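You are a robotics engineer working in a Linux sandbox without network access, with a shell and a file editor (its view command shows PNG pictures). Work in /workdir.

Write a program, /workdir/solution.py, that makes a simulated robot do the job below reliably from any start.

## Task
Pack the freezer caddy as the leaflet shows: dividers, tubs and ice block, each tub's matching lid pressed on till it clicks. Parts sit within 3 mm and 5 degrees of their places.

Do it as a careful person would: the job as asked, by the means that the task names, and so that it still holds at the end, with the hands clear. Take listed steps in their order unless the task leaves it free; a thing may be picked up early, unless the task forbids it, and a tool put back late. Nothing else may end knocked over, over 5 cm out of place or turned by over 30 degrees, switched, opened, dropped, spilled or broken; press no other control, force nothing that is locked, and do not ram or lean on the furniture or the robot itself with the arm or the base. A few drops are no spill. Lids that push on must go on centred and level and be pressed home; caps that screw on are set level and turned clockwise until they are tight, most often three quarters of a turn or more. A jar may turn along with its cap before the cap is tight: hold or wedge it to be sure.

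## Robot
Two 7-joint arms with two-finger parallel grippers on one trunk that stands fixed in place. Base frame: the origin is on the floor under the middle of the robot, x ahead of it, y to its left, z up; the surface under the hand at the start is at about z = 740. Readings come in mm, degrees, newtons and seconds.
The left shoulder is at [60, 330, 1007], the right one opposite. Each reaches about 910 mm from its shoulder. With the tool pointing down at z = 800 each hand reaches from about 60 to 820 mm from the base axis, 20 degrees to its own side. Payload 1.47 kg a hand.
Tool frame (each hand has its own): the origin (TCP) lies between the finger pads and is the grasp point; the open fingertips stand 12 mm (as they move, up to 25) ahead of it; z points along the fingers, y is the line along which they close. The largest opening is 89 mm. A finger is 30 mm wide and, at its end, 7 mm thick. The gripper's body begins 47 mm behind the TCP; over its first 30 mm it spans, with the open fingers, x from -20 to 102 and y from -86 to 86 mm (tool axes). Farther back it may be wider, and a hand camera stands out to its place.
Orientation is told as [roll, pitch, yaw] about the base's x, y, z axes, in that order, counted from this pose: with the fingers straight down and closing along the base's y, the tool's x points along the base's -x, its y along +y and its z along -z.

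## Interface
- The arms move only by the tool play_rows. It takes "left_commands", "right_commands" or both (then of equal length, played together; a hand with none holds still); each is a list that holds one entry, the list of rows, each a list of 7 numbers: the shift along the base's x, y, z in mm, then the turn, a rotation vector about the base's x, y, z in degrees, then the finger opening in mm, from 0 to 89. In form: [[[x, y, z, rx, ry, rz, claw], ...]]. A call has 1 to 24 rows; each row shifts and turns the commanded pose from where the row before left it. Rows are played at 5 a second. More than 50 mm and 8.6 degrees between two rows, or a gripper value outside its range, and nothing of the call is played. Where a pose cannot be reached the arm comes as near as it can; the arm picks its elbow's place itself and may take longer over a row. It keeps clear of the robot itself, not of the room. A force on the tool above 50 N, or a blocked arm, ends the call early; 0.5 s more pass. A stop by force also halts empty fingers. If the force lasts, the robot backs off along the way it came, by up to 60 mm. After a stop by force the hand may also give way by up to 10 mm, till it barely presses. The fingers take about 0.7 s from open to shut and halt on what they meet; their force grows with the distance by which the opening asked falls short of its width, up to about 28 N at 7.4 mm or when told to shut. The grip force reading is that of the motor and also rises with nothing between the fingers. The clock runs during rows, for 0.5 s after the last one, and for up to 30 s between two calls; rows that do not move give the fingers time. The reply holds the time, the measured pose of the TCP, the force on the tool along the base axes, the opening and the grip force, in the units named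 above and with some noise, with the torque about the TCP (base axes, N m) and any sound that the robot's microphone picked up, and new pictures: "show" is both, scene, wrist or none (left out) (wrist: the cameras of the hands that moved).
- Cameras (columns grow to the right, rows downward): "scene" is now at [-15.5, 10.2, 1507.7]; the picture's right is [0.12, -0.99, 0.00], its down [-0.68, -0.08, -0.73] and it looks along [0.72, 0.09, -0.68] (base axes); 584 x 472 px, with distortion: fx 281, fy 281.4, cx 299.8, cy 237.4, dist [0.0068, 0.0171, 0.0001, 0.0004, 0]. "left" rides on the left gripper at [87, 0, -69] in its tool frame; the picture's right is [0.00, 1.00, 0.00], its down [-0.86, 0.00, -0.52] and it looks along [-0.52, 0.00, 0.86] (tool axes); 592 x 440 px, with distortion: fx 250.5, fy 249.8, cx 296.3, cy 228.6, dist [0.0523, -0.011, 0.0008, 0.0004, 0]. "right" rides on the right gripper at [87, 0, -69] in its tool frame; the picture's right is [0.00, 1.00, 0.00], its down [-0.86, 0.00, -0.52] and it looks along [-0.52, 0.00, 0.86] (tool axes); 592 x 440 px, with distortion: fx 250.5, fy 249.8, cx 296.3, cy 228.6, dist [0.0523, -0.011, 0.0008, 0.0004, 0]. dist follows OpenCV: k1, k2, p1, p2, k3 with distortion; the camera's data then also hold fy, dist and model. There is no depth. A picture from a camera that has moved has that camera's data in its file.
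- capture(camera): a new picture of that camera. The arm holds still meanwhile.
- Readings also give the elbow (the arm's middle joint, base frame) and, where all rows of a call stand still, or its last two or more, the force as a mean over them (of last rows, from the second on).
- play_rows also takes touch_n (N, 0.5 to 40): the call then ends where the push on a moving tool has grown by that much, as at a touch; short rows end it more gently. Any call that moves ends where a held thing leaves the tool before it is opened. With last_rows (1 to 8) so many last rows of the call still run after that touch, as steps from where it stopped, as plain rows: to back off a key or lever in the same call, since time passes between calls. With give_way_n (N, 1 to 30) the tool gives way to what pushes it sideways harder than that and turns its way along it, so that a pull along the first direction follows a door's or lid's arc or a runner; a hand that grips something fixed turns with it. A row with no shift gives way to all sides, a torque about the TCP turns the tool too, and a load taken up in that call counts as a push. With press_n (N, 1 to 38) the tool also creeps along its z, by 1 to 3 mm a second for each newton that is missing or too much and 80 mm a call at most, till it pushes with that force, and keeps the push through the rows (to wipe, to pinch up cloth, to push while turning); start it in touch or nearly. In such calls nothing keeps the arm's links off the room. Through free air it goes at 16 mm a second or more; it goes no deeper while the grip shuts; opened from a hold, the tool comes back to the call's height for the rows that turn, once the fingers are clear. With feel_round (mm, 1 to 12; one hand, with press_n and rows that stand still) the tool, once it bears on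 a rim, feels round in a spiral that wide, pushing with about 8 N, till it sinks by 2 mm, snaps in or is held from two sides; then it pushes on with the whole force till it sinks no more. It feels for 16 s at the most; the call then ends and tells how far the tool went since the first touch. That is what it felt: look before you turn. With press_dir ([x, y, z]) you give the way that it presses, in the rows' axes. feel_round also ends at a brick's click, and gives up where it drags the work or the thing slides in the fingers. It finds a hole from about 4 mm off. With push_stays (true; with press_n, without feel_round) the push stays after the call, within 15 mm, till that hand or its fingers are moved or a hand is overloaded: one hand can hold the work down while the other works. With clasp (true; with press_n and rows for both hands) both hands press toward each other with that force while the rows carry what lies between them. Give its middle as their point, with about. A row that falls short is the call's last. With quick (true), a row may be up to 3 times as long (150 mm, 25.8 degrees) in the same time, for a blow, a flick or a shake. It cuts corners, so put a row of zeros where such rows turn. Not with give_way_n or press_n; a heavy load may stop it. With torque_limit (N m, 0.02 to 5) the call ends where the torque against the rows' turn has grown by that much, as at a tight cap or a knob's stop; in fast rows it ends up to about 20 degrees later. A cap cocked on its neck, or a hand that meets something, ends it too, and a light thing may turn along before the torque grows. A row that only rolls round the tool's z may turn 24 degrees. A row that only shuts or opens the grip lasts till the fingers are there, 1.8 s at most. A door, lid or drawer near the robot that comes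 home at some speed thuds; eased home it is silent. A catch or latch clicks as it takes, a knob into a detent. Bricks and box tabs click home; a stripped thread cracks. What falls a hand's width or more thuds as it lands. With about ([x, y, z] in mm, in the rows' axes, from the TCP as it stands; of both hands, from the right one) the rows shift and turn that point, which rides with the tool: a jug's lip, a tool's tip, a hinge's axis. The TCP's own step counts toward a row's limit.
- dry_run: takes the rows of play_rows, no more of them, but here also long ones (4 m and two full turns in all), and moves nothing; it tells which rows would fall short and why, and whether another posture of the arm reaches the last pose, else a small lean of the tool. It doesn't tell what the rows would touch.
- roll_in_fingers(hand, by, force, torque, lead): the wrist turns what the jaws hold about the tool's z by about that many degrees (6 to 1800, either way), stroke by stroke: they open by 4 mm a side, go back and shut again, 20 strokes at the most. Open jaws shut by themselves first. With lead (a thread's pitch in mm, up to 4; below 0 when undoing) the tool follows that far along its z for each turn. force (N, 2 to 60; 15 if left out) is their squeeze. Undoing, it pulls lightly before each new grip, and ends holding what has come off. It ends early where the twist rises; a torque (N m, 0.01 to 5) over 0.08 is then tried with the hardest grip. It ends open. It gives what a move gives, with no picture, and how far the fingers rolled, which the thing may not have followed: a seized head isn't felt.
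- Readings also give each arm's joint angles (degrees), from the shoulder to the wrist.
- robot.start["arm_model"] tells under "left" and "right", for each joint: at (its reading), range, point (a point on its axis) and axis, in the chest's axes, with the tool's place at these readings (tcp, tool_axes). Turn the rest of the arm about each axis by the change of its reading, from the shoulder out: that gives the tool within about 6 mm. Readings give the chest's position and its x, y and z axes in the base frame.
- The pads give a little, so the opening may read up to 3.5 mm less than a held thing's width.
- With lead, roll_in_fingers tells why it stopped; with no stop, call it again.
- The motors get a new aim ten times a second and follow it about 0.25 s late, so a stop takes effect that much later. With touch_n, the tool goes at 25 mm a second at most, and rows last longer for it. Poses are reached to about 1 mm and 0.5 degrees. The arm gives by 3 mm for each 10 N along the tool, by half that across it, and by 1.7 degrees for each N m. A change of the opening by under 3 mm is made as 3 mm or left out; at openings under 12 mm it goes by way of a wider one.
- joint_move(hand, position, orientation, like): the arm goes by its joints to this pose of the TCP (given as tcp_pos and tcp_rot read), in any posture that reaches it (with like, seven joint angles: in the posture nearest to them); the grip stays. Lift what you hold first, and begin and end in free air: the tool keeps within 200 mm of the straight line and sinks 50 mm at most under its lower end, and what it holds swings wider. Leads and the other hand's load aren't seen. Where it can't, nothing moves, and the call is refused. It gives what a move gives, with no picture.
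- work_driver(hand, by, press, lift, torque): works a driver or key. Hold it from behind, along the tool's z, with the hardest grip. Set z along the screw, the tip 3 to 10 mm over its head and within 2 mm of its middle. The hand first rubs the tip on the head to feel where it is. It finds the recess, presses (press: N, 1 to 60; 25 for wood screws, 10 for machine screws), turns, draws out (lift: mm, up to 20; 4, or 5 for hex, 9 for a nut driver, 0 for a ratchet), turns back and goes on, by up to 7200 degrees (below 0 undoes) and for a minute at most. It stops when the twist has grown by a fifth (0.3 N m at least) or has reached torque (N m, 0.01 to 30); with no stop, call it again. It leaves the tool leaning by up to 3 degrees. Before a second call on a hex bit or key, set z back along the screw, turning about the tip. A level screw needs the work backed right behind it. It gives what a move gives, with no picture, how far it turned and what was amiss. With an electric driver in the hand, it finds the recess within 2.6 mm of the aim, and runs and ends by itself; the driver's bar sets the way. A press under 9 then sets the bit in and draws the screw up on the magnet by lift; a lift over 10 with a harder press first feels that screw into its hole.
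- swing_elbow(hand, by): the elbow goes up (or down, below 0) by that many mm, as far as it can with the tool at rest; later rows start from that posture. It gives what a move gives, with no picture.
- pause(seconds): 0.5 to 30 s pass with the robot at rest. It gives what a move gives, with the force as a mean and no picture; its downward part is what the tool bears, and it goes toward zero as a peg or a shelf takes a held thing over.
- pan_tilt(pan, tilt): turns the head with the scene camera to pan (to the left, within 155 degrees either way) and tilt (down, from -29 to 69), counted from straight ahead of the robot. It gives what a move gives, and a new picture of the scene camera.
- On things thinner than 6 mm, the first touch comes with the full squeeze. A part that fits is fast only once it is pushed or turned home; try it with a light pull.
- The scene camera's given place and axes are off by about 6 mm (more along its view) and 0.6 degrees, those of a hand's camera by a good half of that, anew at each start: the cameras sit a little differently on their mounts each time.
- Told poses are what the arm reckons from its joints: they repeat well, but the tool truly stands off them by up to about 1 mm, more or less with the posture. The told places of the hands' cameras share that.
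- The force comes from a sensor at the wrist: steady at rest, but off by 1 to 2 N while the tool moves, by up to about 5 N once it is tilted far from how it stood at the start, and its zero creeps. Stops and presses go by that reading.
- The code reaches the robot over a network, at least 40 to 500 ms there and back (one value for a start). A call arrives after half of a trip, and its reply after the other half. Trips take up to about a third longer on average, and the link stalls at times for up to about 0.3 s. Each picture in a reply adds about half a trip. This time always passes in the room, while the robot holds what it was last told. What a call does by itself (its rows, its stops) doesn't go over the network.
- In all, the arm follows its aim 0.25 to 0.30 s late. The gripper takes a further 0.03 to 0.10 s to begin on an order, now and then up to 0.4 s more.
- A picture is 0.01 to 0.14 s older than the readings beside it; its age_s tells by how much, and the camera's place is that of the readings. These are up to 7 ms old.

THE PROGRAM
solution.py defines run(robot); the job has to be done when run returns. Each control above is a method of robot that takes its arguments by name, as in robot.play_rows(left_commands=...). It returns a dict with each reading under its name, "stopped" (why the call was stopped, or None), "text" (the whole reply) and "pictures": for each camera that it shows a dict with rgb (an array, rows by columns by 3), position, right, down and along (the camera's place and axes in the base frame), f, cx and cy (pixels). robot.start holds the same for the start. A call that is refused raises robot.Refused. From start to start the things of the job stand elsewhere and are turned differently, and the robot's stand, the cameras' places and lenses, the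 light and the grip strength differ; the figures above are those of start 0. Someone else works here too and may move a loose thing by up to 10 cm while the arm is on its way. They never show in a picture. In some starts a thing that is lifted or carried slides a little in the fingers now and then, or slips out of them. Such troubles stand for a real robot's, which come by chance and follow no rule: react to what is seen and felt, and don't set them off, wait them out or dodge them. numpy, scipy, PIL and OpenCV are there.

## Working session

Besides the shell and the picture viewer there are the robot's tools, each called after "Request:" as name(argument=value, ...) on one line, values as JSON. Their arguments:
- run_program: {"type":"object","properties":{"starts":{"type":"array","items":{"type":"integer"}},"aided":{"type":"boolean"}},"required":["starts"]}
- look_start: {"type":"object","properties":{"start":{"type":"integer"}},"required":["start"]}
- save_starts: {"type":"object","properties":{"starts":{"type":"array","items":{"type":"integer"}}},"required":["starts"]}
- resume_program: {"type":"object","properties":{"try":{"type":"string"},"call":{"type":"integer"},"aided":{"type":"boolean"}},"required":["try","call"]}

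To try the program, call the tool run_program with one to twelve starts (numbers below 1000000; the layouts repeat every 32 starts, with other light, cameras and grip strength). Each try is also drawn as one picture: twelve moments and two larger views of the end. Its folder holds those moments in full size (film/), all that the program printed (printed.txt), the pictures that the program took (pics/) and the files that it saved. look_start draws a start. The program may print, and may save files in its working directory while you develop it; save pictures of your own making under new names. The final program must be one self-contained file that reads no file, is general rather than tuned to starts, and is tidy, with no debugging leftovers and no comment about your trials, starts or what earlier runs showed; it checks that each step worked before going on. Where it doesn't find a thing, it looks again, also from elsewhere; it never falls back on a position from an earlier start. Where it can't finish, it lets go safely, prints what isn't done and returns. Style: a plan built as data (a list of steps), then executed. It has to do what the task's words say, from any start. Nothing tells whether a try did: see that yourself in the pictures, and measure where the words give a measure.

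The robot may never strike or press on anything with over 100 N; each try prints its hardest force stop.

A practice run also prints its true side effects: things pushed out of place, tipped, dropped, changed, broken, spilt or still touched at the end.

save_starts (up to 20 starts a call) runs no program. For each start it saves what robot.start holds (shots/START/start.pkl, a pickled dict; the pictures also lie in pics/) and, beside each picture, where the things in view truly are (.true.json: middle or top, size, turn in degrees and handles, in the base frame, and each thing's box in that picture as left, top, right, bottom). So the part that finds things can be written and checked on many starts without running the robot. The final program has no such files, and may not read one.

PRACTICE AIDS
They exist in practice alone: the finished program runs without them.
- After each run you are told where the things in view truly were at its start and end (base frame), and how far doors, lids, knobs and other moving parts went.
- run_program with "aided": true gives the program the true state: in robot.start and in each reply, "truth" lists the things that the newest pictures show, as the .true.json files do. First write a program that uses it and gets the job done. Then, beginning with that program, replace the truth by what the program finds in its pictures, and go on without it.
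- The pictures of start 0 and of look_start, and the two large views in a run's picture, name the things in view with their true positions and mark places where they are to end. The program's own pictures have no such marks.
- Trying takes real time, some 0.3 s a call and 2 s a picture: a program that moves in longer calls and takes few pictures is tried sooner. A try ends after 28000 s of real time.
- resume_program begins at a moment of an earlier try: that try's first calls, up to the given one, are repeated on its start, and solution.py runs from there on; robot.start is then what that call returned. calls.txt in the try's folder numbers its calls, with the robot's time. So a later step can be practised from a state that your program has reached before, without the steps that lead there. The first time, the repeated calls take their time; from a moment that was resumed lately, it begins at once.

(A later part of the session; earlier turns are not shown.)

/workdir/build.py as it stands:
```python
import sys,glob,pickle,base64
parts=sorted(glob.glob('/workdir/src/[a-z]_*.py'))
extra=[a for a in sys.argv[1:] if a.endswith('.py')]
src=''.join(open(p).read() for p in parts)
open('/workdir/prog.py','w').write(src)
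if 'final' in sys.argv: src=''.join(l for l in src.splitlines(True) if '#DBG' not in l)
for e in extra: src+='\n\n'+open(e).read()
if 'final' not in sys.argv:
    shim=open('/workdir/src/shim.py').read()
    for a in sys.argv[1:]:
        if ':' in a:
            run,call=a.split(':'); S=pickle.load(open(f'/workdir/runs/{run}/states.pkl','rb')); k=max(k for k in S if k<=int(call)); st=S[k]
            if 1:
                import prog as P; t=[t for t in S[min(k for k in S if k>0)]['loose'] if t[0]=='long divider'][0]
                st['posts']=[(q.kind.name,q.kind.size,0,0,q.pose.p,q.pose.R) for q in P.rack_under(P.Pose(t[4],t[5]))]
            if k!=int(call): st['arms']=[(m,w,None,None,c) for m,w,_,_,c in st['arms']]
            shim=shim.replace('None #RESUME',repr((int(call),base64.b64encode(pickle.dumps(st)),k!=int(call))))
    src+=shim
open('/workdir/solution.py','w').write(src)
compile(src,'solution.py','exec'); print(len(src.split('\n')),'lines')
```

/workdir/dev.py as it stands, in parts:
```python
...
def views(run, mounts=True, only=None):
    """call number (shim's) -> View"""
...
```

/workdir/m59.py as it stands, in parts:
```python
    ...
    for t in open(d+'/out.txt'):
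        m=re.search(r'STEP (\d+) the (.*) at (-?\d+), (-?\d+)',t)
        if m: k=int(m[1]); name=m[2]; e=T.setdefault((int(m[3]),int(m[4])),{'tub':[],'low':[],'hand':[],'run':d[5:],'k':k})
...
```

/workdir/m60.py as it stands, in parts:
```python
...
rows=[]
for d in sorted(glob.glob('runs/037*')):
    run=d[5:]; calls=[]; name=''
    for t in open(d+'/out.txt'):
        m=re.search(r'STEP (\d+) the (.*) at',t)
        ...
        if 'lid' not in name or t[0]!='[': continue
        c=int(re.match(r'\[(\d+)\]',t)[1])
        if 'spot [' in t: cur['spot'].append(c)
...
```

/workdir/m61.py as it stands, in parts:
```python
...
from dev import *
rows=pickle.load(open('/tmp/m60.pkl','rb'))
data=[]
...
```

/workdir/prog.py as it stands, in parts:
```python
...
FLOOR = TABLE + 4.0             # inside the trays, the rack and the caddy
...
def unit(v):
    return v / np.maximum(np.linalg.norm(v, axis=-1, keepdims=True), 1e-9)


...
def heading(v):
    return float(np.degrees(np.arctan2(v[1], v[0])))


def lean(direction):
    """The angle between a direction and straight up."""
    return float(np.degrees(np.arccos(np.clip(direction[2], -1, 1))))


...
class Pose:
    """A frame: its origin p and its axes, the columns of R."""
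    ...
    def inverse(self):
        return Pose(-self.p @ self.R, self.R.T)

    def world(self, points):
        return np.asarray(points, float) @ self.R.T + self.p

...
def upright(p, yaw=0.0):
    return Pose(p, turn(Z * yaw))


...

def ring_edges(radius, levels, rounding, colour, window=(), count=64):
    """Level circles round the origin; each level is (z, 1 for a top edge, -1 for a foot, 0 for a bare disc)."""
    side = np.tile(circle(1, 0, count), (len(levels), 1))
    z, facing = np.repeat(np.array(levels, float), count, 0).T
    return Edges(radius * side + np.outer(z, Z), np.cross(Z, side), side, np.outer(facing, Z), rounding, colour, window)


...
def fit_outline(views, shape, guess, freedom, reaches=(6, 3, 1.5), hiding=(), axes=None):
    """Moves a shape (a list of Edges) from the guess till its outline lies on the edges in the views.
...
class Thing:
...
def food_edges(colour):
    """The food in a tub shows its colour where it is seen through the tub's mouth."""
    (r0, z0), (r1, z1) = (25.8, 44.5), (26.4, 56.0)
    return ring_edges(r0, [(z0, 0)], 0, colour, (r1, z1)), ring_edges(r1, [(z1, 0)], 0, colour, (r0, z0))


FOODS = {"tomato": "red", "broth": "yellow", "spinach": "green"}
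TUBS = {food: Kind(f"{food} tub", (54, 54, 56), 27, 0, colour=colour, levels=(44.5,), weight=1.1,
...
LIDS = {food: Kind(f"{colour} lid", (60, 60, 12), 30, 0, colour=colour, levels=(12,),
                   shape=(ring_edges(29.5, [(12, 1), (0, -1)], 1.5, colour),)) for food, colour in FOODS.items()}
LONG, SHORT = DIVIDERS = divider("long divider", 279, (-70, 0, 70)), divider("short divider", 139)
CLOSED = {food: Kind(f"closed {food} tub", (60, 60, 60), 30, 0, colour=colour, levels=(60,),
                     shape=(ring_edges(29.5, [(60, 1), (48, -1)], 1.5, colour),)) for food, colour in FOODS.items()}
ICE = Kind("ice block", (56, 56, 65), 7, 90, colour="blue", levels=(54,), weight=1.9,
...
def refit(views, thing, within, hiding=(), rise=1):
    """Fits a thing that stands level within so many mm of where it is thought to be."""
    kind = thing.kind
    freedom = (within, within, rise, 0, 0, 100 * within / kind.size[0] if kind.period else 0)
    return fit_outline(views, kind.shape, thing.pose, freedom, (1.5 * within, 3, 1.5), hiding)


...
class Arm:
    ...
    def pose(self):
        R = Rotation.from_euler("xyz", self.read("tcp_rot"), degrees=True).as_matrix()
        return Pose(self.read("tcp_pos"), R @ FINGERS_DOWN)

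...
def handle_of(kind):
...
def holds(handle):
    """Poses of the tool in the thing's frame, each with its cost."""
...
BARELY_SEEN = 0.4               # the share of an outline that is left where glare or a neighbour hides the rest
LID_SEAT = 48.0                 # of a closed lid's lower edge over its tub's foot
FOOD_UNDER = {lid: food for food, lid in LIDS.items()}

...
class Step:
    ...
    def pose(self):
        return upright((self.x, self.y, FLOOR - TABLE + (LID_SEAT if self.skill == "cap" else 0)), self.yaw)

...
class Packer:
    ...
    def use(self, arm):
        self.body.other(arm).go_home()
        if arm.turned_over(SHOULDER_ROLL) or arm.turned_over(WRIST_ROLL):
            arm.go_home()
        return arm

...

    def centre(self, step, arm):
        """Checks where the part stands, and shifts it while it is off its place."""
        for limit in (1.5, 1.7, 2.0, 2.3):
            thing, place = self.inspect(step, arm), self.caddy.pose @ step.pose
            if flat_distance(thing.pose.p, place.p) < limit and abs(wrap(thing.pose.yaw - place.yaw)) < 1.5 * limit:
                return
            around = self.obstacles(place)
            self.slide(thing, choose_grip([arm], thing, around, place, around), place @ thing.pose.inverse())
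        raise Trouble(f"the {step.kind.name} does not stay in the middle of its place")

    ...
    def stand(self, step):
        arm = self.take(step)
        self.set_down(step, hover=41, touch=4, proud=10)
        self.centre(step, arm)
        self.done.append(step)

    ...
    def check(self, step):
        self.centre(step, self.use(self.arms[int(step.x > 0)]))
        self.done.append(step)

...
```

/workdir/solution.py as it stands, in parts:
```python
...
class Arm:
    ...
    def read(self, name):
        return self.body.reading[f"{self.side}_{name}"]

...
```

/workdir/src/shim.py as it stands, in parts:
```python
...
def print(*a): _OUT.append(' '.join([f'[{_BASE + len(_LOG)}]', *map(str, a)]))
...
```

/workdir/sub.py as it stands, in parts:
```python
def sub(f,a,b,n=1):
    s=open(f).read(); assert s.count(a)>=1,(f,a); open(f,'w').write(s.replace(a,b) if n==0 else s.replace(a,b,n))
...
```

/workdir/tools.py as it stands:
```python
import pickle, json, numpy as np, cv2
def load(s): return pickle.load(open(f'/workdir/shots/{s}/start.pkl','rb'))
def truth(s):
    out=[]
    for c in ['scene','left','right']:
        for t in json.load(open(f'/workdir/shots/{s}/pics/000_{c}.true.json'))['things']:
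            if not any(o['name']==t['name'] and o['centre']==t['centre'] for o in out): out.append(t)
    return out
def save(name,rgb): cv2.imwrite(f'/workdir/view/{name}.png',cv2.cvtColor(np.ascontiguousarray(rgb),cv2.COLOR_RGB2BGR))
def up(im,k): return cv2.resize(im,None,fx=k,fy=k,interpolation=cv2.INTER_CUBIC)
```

```bash
cd /workdir && cat > m63.py <<'E'
import pickle
from dev import *
rows=pickle.load(open('/tmp/m60.pkl','rb'))
M={'now':(29.5,12,0,1.5),'a':(29.5,11,0,0),'b':(29.4,11,-0.4,0),'c':(29.3,11,-0.5,0),'d':(29.5,11.3,-0.7,1.0)}
out={k:[] for k in M}
for c in rows:
    kind=next(k for k in LIDS.values() if k.name==c['name'])
    for v in c['V']: v.rgb=np.float32(v.rgb); v.maps={}
    a,b,_,h=c['V']
    tilt=round(lean(-b.tool.R[:,2])/5)*5
    hold=next(x for x,_ in holds(replace(handle_of(kind),tilts=(tilt,))))
    g=b.tool@hold.inverse(); g0=upright([*g.p[:2],FLOOR],0); base=None
    for k,(r,t,f,ro) in M.items():
        shape=(ring_edges(r,[(t,1),(f,-1)],ro,kind.colour),); K=replace(kind,shape=shape)
        fa,fb=refit([a],Thing(K,g0),6),refit([b],Thing(K,g0),3)
        guess=upright((h.tool@hold.inverse()).p+Z*(FLOOR-g.p[2]),0)
        pads=upright(h.tool.world(Z*15),heading(h.tool.R[:,1])-90)
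        l=fit_outline([h],shape,guess,(3,1.5,0.5,0,0,1.5),(4,2,1.5),axes=pads)
        s=fit_outline([h],shape,guess,(5,1.5,5,0,6,1.5),(8,4,2,1.5),axes=pads)
        base=base if base is not None else l.change[0]
        out[k].append([tilt,fa.change[2],fb.change[2],(fa.pose.p-fb.pose.p)@pads.R[:,0],l.change[0]-base,l.change[2],l.support,s.change[0]-l.change[0],s.change[2],s.change[4],s.support])
    for v in c['V']: v.maps={}; v.rgb=None
print('tilt za zb a-b | dx z sup | slid dx z pitch sup')
for k,v in out.items():
    v=np.array(v)
    for sel in (v[:,0]<8,v[:,0]>8): print(k,sel.sum(),np.median(v[sel],0))
E
python3 m63.py
```

```text
tilt za zb a-b | dx z sup | slid dx z pitch sup
now 54 [ 0.   -0.33 -0.01  0.59  0.    0.07  0.92  0.67 -1.07 -1.97  0.98]
now 24 [20.   -0.23 -0.25  0.23  0.   -0.24  0.94  0.12 -0.57 -0.05  0.94]
a 54 [ 0.   -0.58 -0.22  0.11  0.66 -0.11  0.95  0.55 -1.1  -1.5   0.98]
a 24 [20.   -0.48 -0.62  0.1   0.25 -0.52  0.94  0.21 -0.66  0.36  0.94]
b 54 [ 0.   -0.12 -0.15  0.02  0.72 -0.07  0.96  0.37 -0.8  -1.22  0.98]
b 24 [20.   -0.03 -0.42  0.1   0.21 -0.38  0.94  0.17 -0.27  0.57  0.97]
c 54 [ 0.    0.33  0.05  0.08  0.58  0.07  0.96  0.29 -0.54 -1.12  0.98]
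c 24 [20.    0.45 -0.13  0.16  0.13 -0.16  0.95  0.1   0.09  0.66  0.98]
d 54 [ 0.   -0.1   0.12  0.22  0.54  0.15  0.94  0.44 -0.7  -1.58  0.98]
d 24 [20.   -0.04 -0.14  0.15  0.23 -0.16  0.94  0.08 -0.23  0.26  0.94]
```

```bash
cd /workdir && cp -r src src_v7 && cat sub.py | head -20 && grep -n "shape\|ring_edges" src/c_ways.py src/e_pinches.py src/shim.py
```

```text
def sub(f,a,b,n=1):
    s=open(f).read(); assert s.count(a)>=1,(f,a); open(f,'w').write(s.replace(a,b) if n==0 else s.replace(a,b,n))
W,N='src/c_ways.py','src/e_pinches.py'
A,B,C,D,E_,F,G='src/a_geometry.py','src/b_vision.py','src/c_things.py','src/d_arm.py','src/e_grips.py','src/f_packer.py','src/g_plan.py'
src/c_ways.py:11:        return (corners((-21, 21), (-21, 21), (7, 49))[:, None] + rounding).reshape(-1, 3)
src/c_ways.py:32:        row, column = np.unravel_index(best.argmax(), best.shape)
src/c_ways.py:47:            inside = np.zeros(part.shape, np.uint8)
src/c_ways.py:126:    shape = [box_edges((kind.size[0], 1.2, 36), 0.1, kind.colour, 3, 3)] if kind in DIVIDERS else kind.shape
src/c_ways.py:134:    fits = [fit_outline(views, shape, guess, freedom, (2 * freedom[2], 4, 2, 1.5), alike) for guess in guesses]
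```

```bash
cd /workdir && cat src/c_ways.py
```

```text
# ---------------------------------------------------------------- parts that may lie any way up

def coloured_body(kind):
    """Points whose hull shows the part's colour from every side."""
    if kind in TUBS.values():
        return np.r_[circle(21.5, 1.5), circle(25.8, 44.5)]
    if kind is ICE:
        rounding = 7 * unit(corners((-1, 0, 1), (-1, 0, 1), (-1, 0, 1)))
        return (corners((-21, 21), (-21, 21), (7, 49))[:, None] + rounding).reshape(-1, 3)
    return kind.hull() * (1 if kind.period else (0.98, 0.98, 1))


def evidence(view, kind, known):
    """1 where a pixel has the part's colour, -0.5 where not, and 0 where a known thing may account for it."""
    mask = view.tinted(kind.colour) if kind in TUBS.values() else view.coloured(kind.colour)
    alike = [thing.hull() for thing in known if thing.kind.colour in (kind.colour, "any")]
    return np.float32((1.5 * mask * (1 - view.wood) - 0.5) * view.without(alike))


def sightings(views, kind, known, middle, reach):
    """The points at which the views best agree on a patch of the part's colour that no known thing accounts for."""
    grid, maps = Grid(middle, reach, 4.0), [np.maximum(evidence(view, kind, known), 0) for view in views]
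    heights, scores = np.arange(TABLE + 4, TABLE + 115, 10), []
    for z in heights:
        layers, seen = zip(*[grid.lay(view, image, z) for view, image in zip(views, maps)])
        layer = np.sum(layers, 0) / np.maximum(np.sum(seen, 0), 2.5, dtype=np.float32)
        scores.append(cv2.GaussianBlur(layer, (0, 0), 3.5) - cv2.GaussianBlur(layer, (0, 0), 20))
    best, level, points = np.max(scores, 0), np.argmax(scores, 0), []
    while len(points) < 3 and best.max() > 0.06:
        row, column = np.unravel_index(best.argmax(), best.shape)
        points.append(grid.point(column, row, heights[level[row, column]]))
        print("   sighting", kind.name, points[-1], "%.2f" % best.max()) #DBG
        cv2.circle(best, (int(column), int(row)), 18, -1.0, -1)
    return points


def covered(views, maps, points):
    """The sum and the mean of the evidence that the hull of the points covers in the views."""
    total, area = 0.0, 1.0
    for view, image in zip(views, maps):
        pixels = np.clip(view.project(points), -300, 900)
        low, high = np.maximum(pixels.min(0).astype(int) - 1, 0), np.maximum(pixels.max(0).astype(int) + 3, 0)
        part = image[low[1]:high[1], low[0]:high[0]]
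        if part.size:
            inside = np.zeros(part.shape, np.uint8)
            cv2.fillConvexPoly(inside, cv2.convexHull(np.int32((pixels - low) * 16)), 255, cv2.LINE_AA, 4)
            total += float((part * inside).sum())
            area += float(inside[part != 0].sum())
    return total / 255, total / area


def fit_silhouette(views, kind, point, known):
    """The pose near the point in which the part best covers a patch of its colour, if the two are alike.

    A divider among others is partly hidden, so it also has to keep out of the table and the things around.
    """
    maps, body = [evidence(view, kind, known) for view in views], coloured_body(kind)
    middle = body.mean(0)
    scale = np.r_[4, 4, 4, 8, [8 * min(1, 70 / kind.size[0])] * 2]

    plate = corners(np.linspace(-0.48, 0.48, 29), (0,), np.linspace(-0.45, 0.45, 9)) * kind.size
    near = [thing for thing in known if thing.distance(point) < kind.size[0] / 2 + 30]

    def overlap(points):
        depths = [TABLE + 2 - points[:, 2]] + [1.5 - thing.distance(points) for thing in near]
        return np.clip(np.max(depths, 0), 0, 3).mean()

    def loss(pose):
        clash = 3000 * overlap(pose.world(plate)) if kind in DIVIDERS else 0
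        return clash - covered(views, maps, pose.world(body - middle))[0]

    def refined(pose, size, tries):
        options = {"initial_simplex": size * np.eye(7, 6, -1), "maxfev": tries, "xatol": 0.02, "fatol": 1}
        x = minimize(lambda x: loss(pose.nudged(x * scale)), np.zeros(6), method="Nelder-Mead", options=options).x
        return pose.nudged(x * scale)

    starts = [Pose(point, turn(Z * yaw) @ turn(Y * pitch) @ turn(X * roll))
              for yaw in range(0, 360, 15) for pitch in (-20, 0, 20) for roll in range(0, 181, 30)]
    first, second = sorted([refined(pose, 2, 150) for pose in sorted(starts, key=loss)[:60:6]], key=loss)[:2]
    pose = min([refined(refined(pose, 1.5, 300), 0.4, 250)
                for pose in (first, first @ Pose(R=turn(X * 180)), second)], key=loss)
    total, mean = covered(views, maps, pose.world(body - middle))
    with_margin = covered(views, maps, pose.world(body - middle + 12 * unit(body - middle)))[0]
    print("   silhouette %.2f %.2f" % (mean, with_margin / max(total, 1)), pose.p, "%.0f" % lean(pose.R[:, 2])) #DBG
    alike = mean > 0.3 and with_margin < (1.3 if kind in DIVIDERS else 0.9) * total
    return pose @ Pose(-middle) if alike and TABLE - 5 < pose.p[2] < HIGH else None


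def right_way_round(views, kind, pose):
    """Of the poses with the same silhouette, the one in which the part's mark shows where it should.

    The marks are the ice block's cap, the shadow within a lid's skirt and a divider's notches.
    """
    turns, channel = [0 * X, 180 * X], kind.colour
    if kind is ICE:
        turns, facing = turns + [90 * X, -90 * X, 90 * Y, -90 * Y], Z
        mark, beside = circle(3, 58), circle(18, 56)
    elif kind in LIDS.values():
        channel, facing = "white", -Z
        mark, beside = circle(25.5), circle(18.5)
    else:
        xs, zs = ((-70, 0, 70), (22, 27, 32)) if kind is LONG else ((0,), (4, 9, 14))
        facing, mark = None, corners(np.add.outer(xs, np.arange(-5, 6)).ravel(), (0,), zs)
        beside = mark * (1, 1, -1) + 36 * Z

    def contrast(pose):
        seen = [view for view in views if facing is None or unit(pose.local(view.camera.p) - mark[0]) @ facing > 0.3]
        steps = [np.subtract(*[sample(view.channel(channel), view.project(pose.world(points))).mean()
                               for points in (beside, mark)]) for view in seen]
        return (np.median(steps) if steps else 7.0) + pose.R[2, 2] * (4 if kind in DIVIDERS else 1)

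    middle = Pose(coloured_body(kind).mean(0))
    poses = [pose @ middle @ Pose(R=turn(vector)) @ middle.inverse() for vector in turns]
    print("   marks", np.array([contrast(p) for p in poses])) #DBG
    return max(poses, key=contrast)


def sharpened(views, kind, pose, known):
    """The silhouette's pose, refined by the part's edges.

    Round parts are also tried upright, since a pale tub shows little more than the top of its food.
    A divider's narrow faces are dark, so it looks thinner than it is.
    """
    shape = [box_edges((kind.size[0], 1.2, 36), 0.1, kind.colour, 3, 3)] if kind in DIVIDERS else kind.shape
    guesses, freedom, least = [pose], (3, 3, 3, 6, 4, 4 * bool(kind.period)), 0.4
    if kind in TUBS.values():
        guesses += [Pose(pose.world(Z * 28) - Z * height) for height in (28, 40)]
        freedom, least = (4, 4, 6, 10, 10, 0), 0.7
    if kind in LIDS.values():
        guesses.append(Pose(pose.world(Z * 6) - Z * 6))
    alike = [thing.hull() for thing in known if kind in DIVIDERS and thing.kind in DIVIDERS]
    fits = [fit_outline(views, shape, guess, freedom, (2 * freedom[2], 4, 2, 1.5), alike) for guess in guesses]
    fit = max(fits, key=lambda fit: fit.count * (fit.support > least))
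    print("   outline", fit.change, "%.2f" % fit.support, fit.count, fit.witnesses) #DBG
    return fit.pose if fit.support > least and fit.witnesses > 2 else pose


def find_stray(views, kind, point, known):
    """The part that lies near the point in whatever way, or None."""
    nearer = sightings(views, kind, known, point, 80)
    pose = nearer and fit_silhouette(views, kind, nearer[0], known)
    if not pose:
        return None
    pose = sharpened(views, kind, pose, known)
    if kind not in TUBS.values():
        pose = right_way_round(views, kind, pose)
    if lean(pose.R[:, 2]) < (3.5 if kind in LIDS.values() else 8) and pose.p[2] < FLOOR + 5:
        fit = refit(views, Thing(kind, upright([*pose.p[:2], TABLE + 2], pose.yaw)), 4, rise=3)
        print("   level", fit.pose.p, "%.2f" % fit.support, fit.count) #DBG
        if fit.support > 0.7 and fit.pose.p[2] < FLOOR + 1.5:
            pose = upright([*fit.pose.p[:2], TABLE if fit.pose.p[2] < TABLE + 2 else FLOOR], fit.pose.yaw)
    return Thing(kind, pose)
```

```bash
cd /workdir && python3 - <<'E'
from sub import *
sub(B,'''def ring_edges(radius, levels, rounding, colour, window=(), count=64):''','''def ring_edges(radius, levels, colour, window=(), count=64):''')
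sub(B,'''np.outer(facing, Z), rounding, colour, window)''','''np.outer(facing, Z), 0, colour, window)''')
sub(C,'''    return ring_edges(r0, [(z0, 0)], 0, colour, (r1, z1)), ring_edges(r1, [(z1, 0)], 0, colour, (r0, z0))
''','''    return ring_edges(r0, [(z0, 0)], colour, (r1, z1)), ring_edges(r1, [(z1, 0)], colour, (r0, z0))


def lid_edges(colour, foot):
    """The edge of a lid's chamfered top, and that of its skirt at the height foot."""
    return (ring_edges(29.4, [(foot + 11, 1), (foot - 0.4, -1)], colour),)
''')
sub(C,'''FOODS = {"tomato"''','''LID_SEAT = 48.0                 # of a closed lid's lower edge over its tub's foot
FOODS = {"tomato"''')
sub(F,'''LID_SEAT = 48.0                 # of a closed lid's lower edge over its tub's foot
''','')
sub(C,'''shape=(ring_edges(29.5, [(12, 1), (0, -1)], 1.5, colour),))''','''shape=lid_edges(colour, 0))''')
sub(C,'''shape=(ring_edges(29.5, [(60, 1), (48, -1)], 1.5, colour),))''','''shape=lid_edges(colour, LID_SEAT))''')
sub(F,'''    def centre(self, step, arm):
        """Checks where the part stands, and shifts it while it is off its place."""
        for limit in (1.5, 1.7, 2.0, 2.3):
''','''    def centre(self, step, arm, allowed):
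        """Checks where the part stands, and shifts it while it is more than allowed off its place."""
        for limit in np.linspace(allowed, 2.4, 4):
''')
sub(F,'''        self.centre(step, arm)
''','''        self.centre(step, arm, allowed=1.4)
''')
sub(F,'''self.use(self.arms[int(step.x > 0)]))''','''self.use(self.arms[int(step.x > 0)]), allowed=2.0)''')
E
python3 build.py && cat > m64.py <<'E'
import sys,re,pickle,glob
from dev import *
out=[]
for d in sorted(glob.glob('runs/037*'))[:6]:
    run=d[5:]; S=pickle.load(open(d+'/states.pkl','rb')); c=S[max(S)]['caddy']; cp=Pose(c[4],c[5]); jobs=[]
    for t in open(d+'/out.txt'):
        m=re.search(r'STEP (\d+) the (.*) at (-?\d+), (-?\d+)',t)
        if m: k=int(m[1]); name=m[2]; xy=(int(m[3]),int(m[4])); first=True
        if 'OFF [' in t and 'closed' in name and first: jobs.append((int(re.match(r'\[(\d+)\]',t)[1]),name,xy)); first=False
    V=views(run,only={j[0] for j in jobs})
    for n,name,xy in jobs:
        K=next(k for k in CLOSED.values() if k.name==name); v=V[n]; pose=cp@upright((*xy,4),0)
        e=ring_edges(29.5,[(60,1),(48,-1)],K.colour); e.rounding=1.5
        a=refit([v],Thing(replace(K,shape=(e,)),pose),4); b=refit([v],Thing(K,pose),4)
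        u=unit((v.camera.p-pose.p)*(1,1,0))
        out.append([(b.pose.p-a.pose.p)@u,a.change[2],b.change[2],a.support,b.support,lean(unit(v.camera.p-pose.p-60*Z))])
out=np.array(out); print(out.mean(0),out.std(0))
E
python3 m64.py
```

```text
1984 lines
[ 0.   -0.33 -0.24  0.99  0.99 15.08] [0.03 0.54 0.55 0.02 0.02 4.78]
```

```bash
cd /workdir && python3 build.py && python3 -c "import ast;ast.parse(open('solution.py').read())"
```

```text
1984 lines
```

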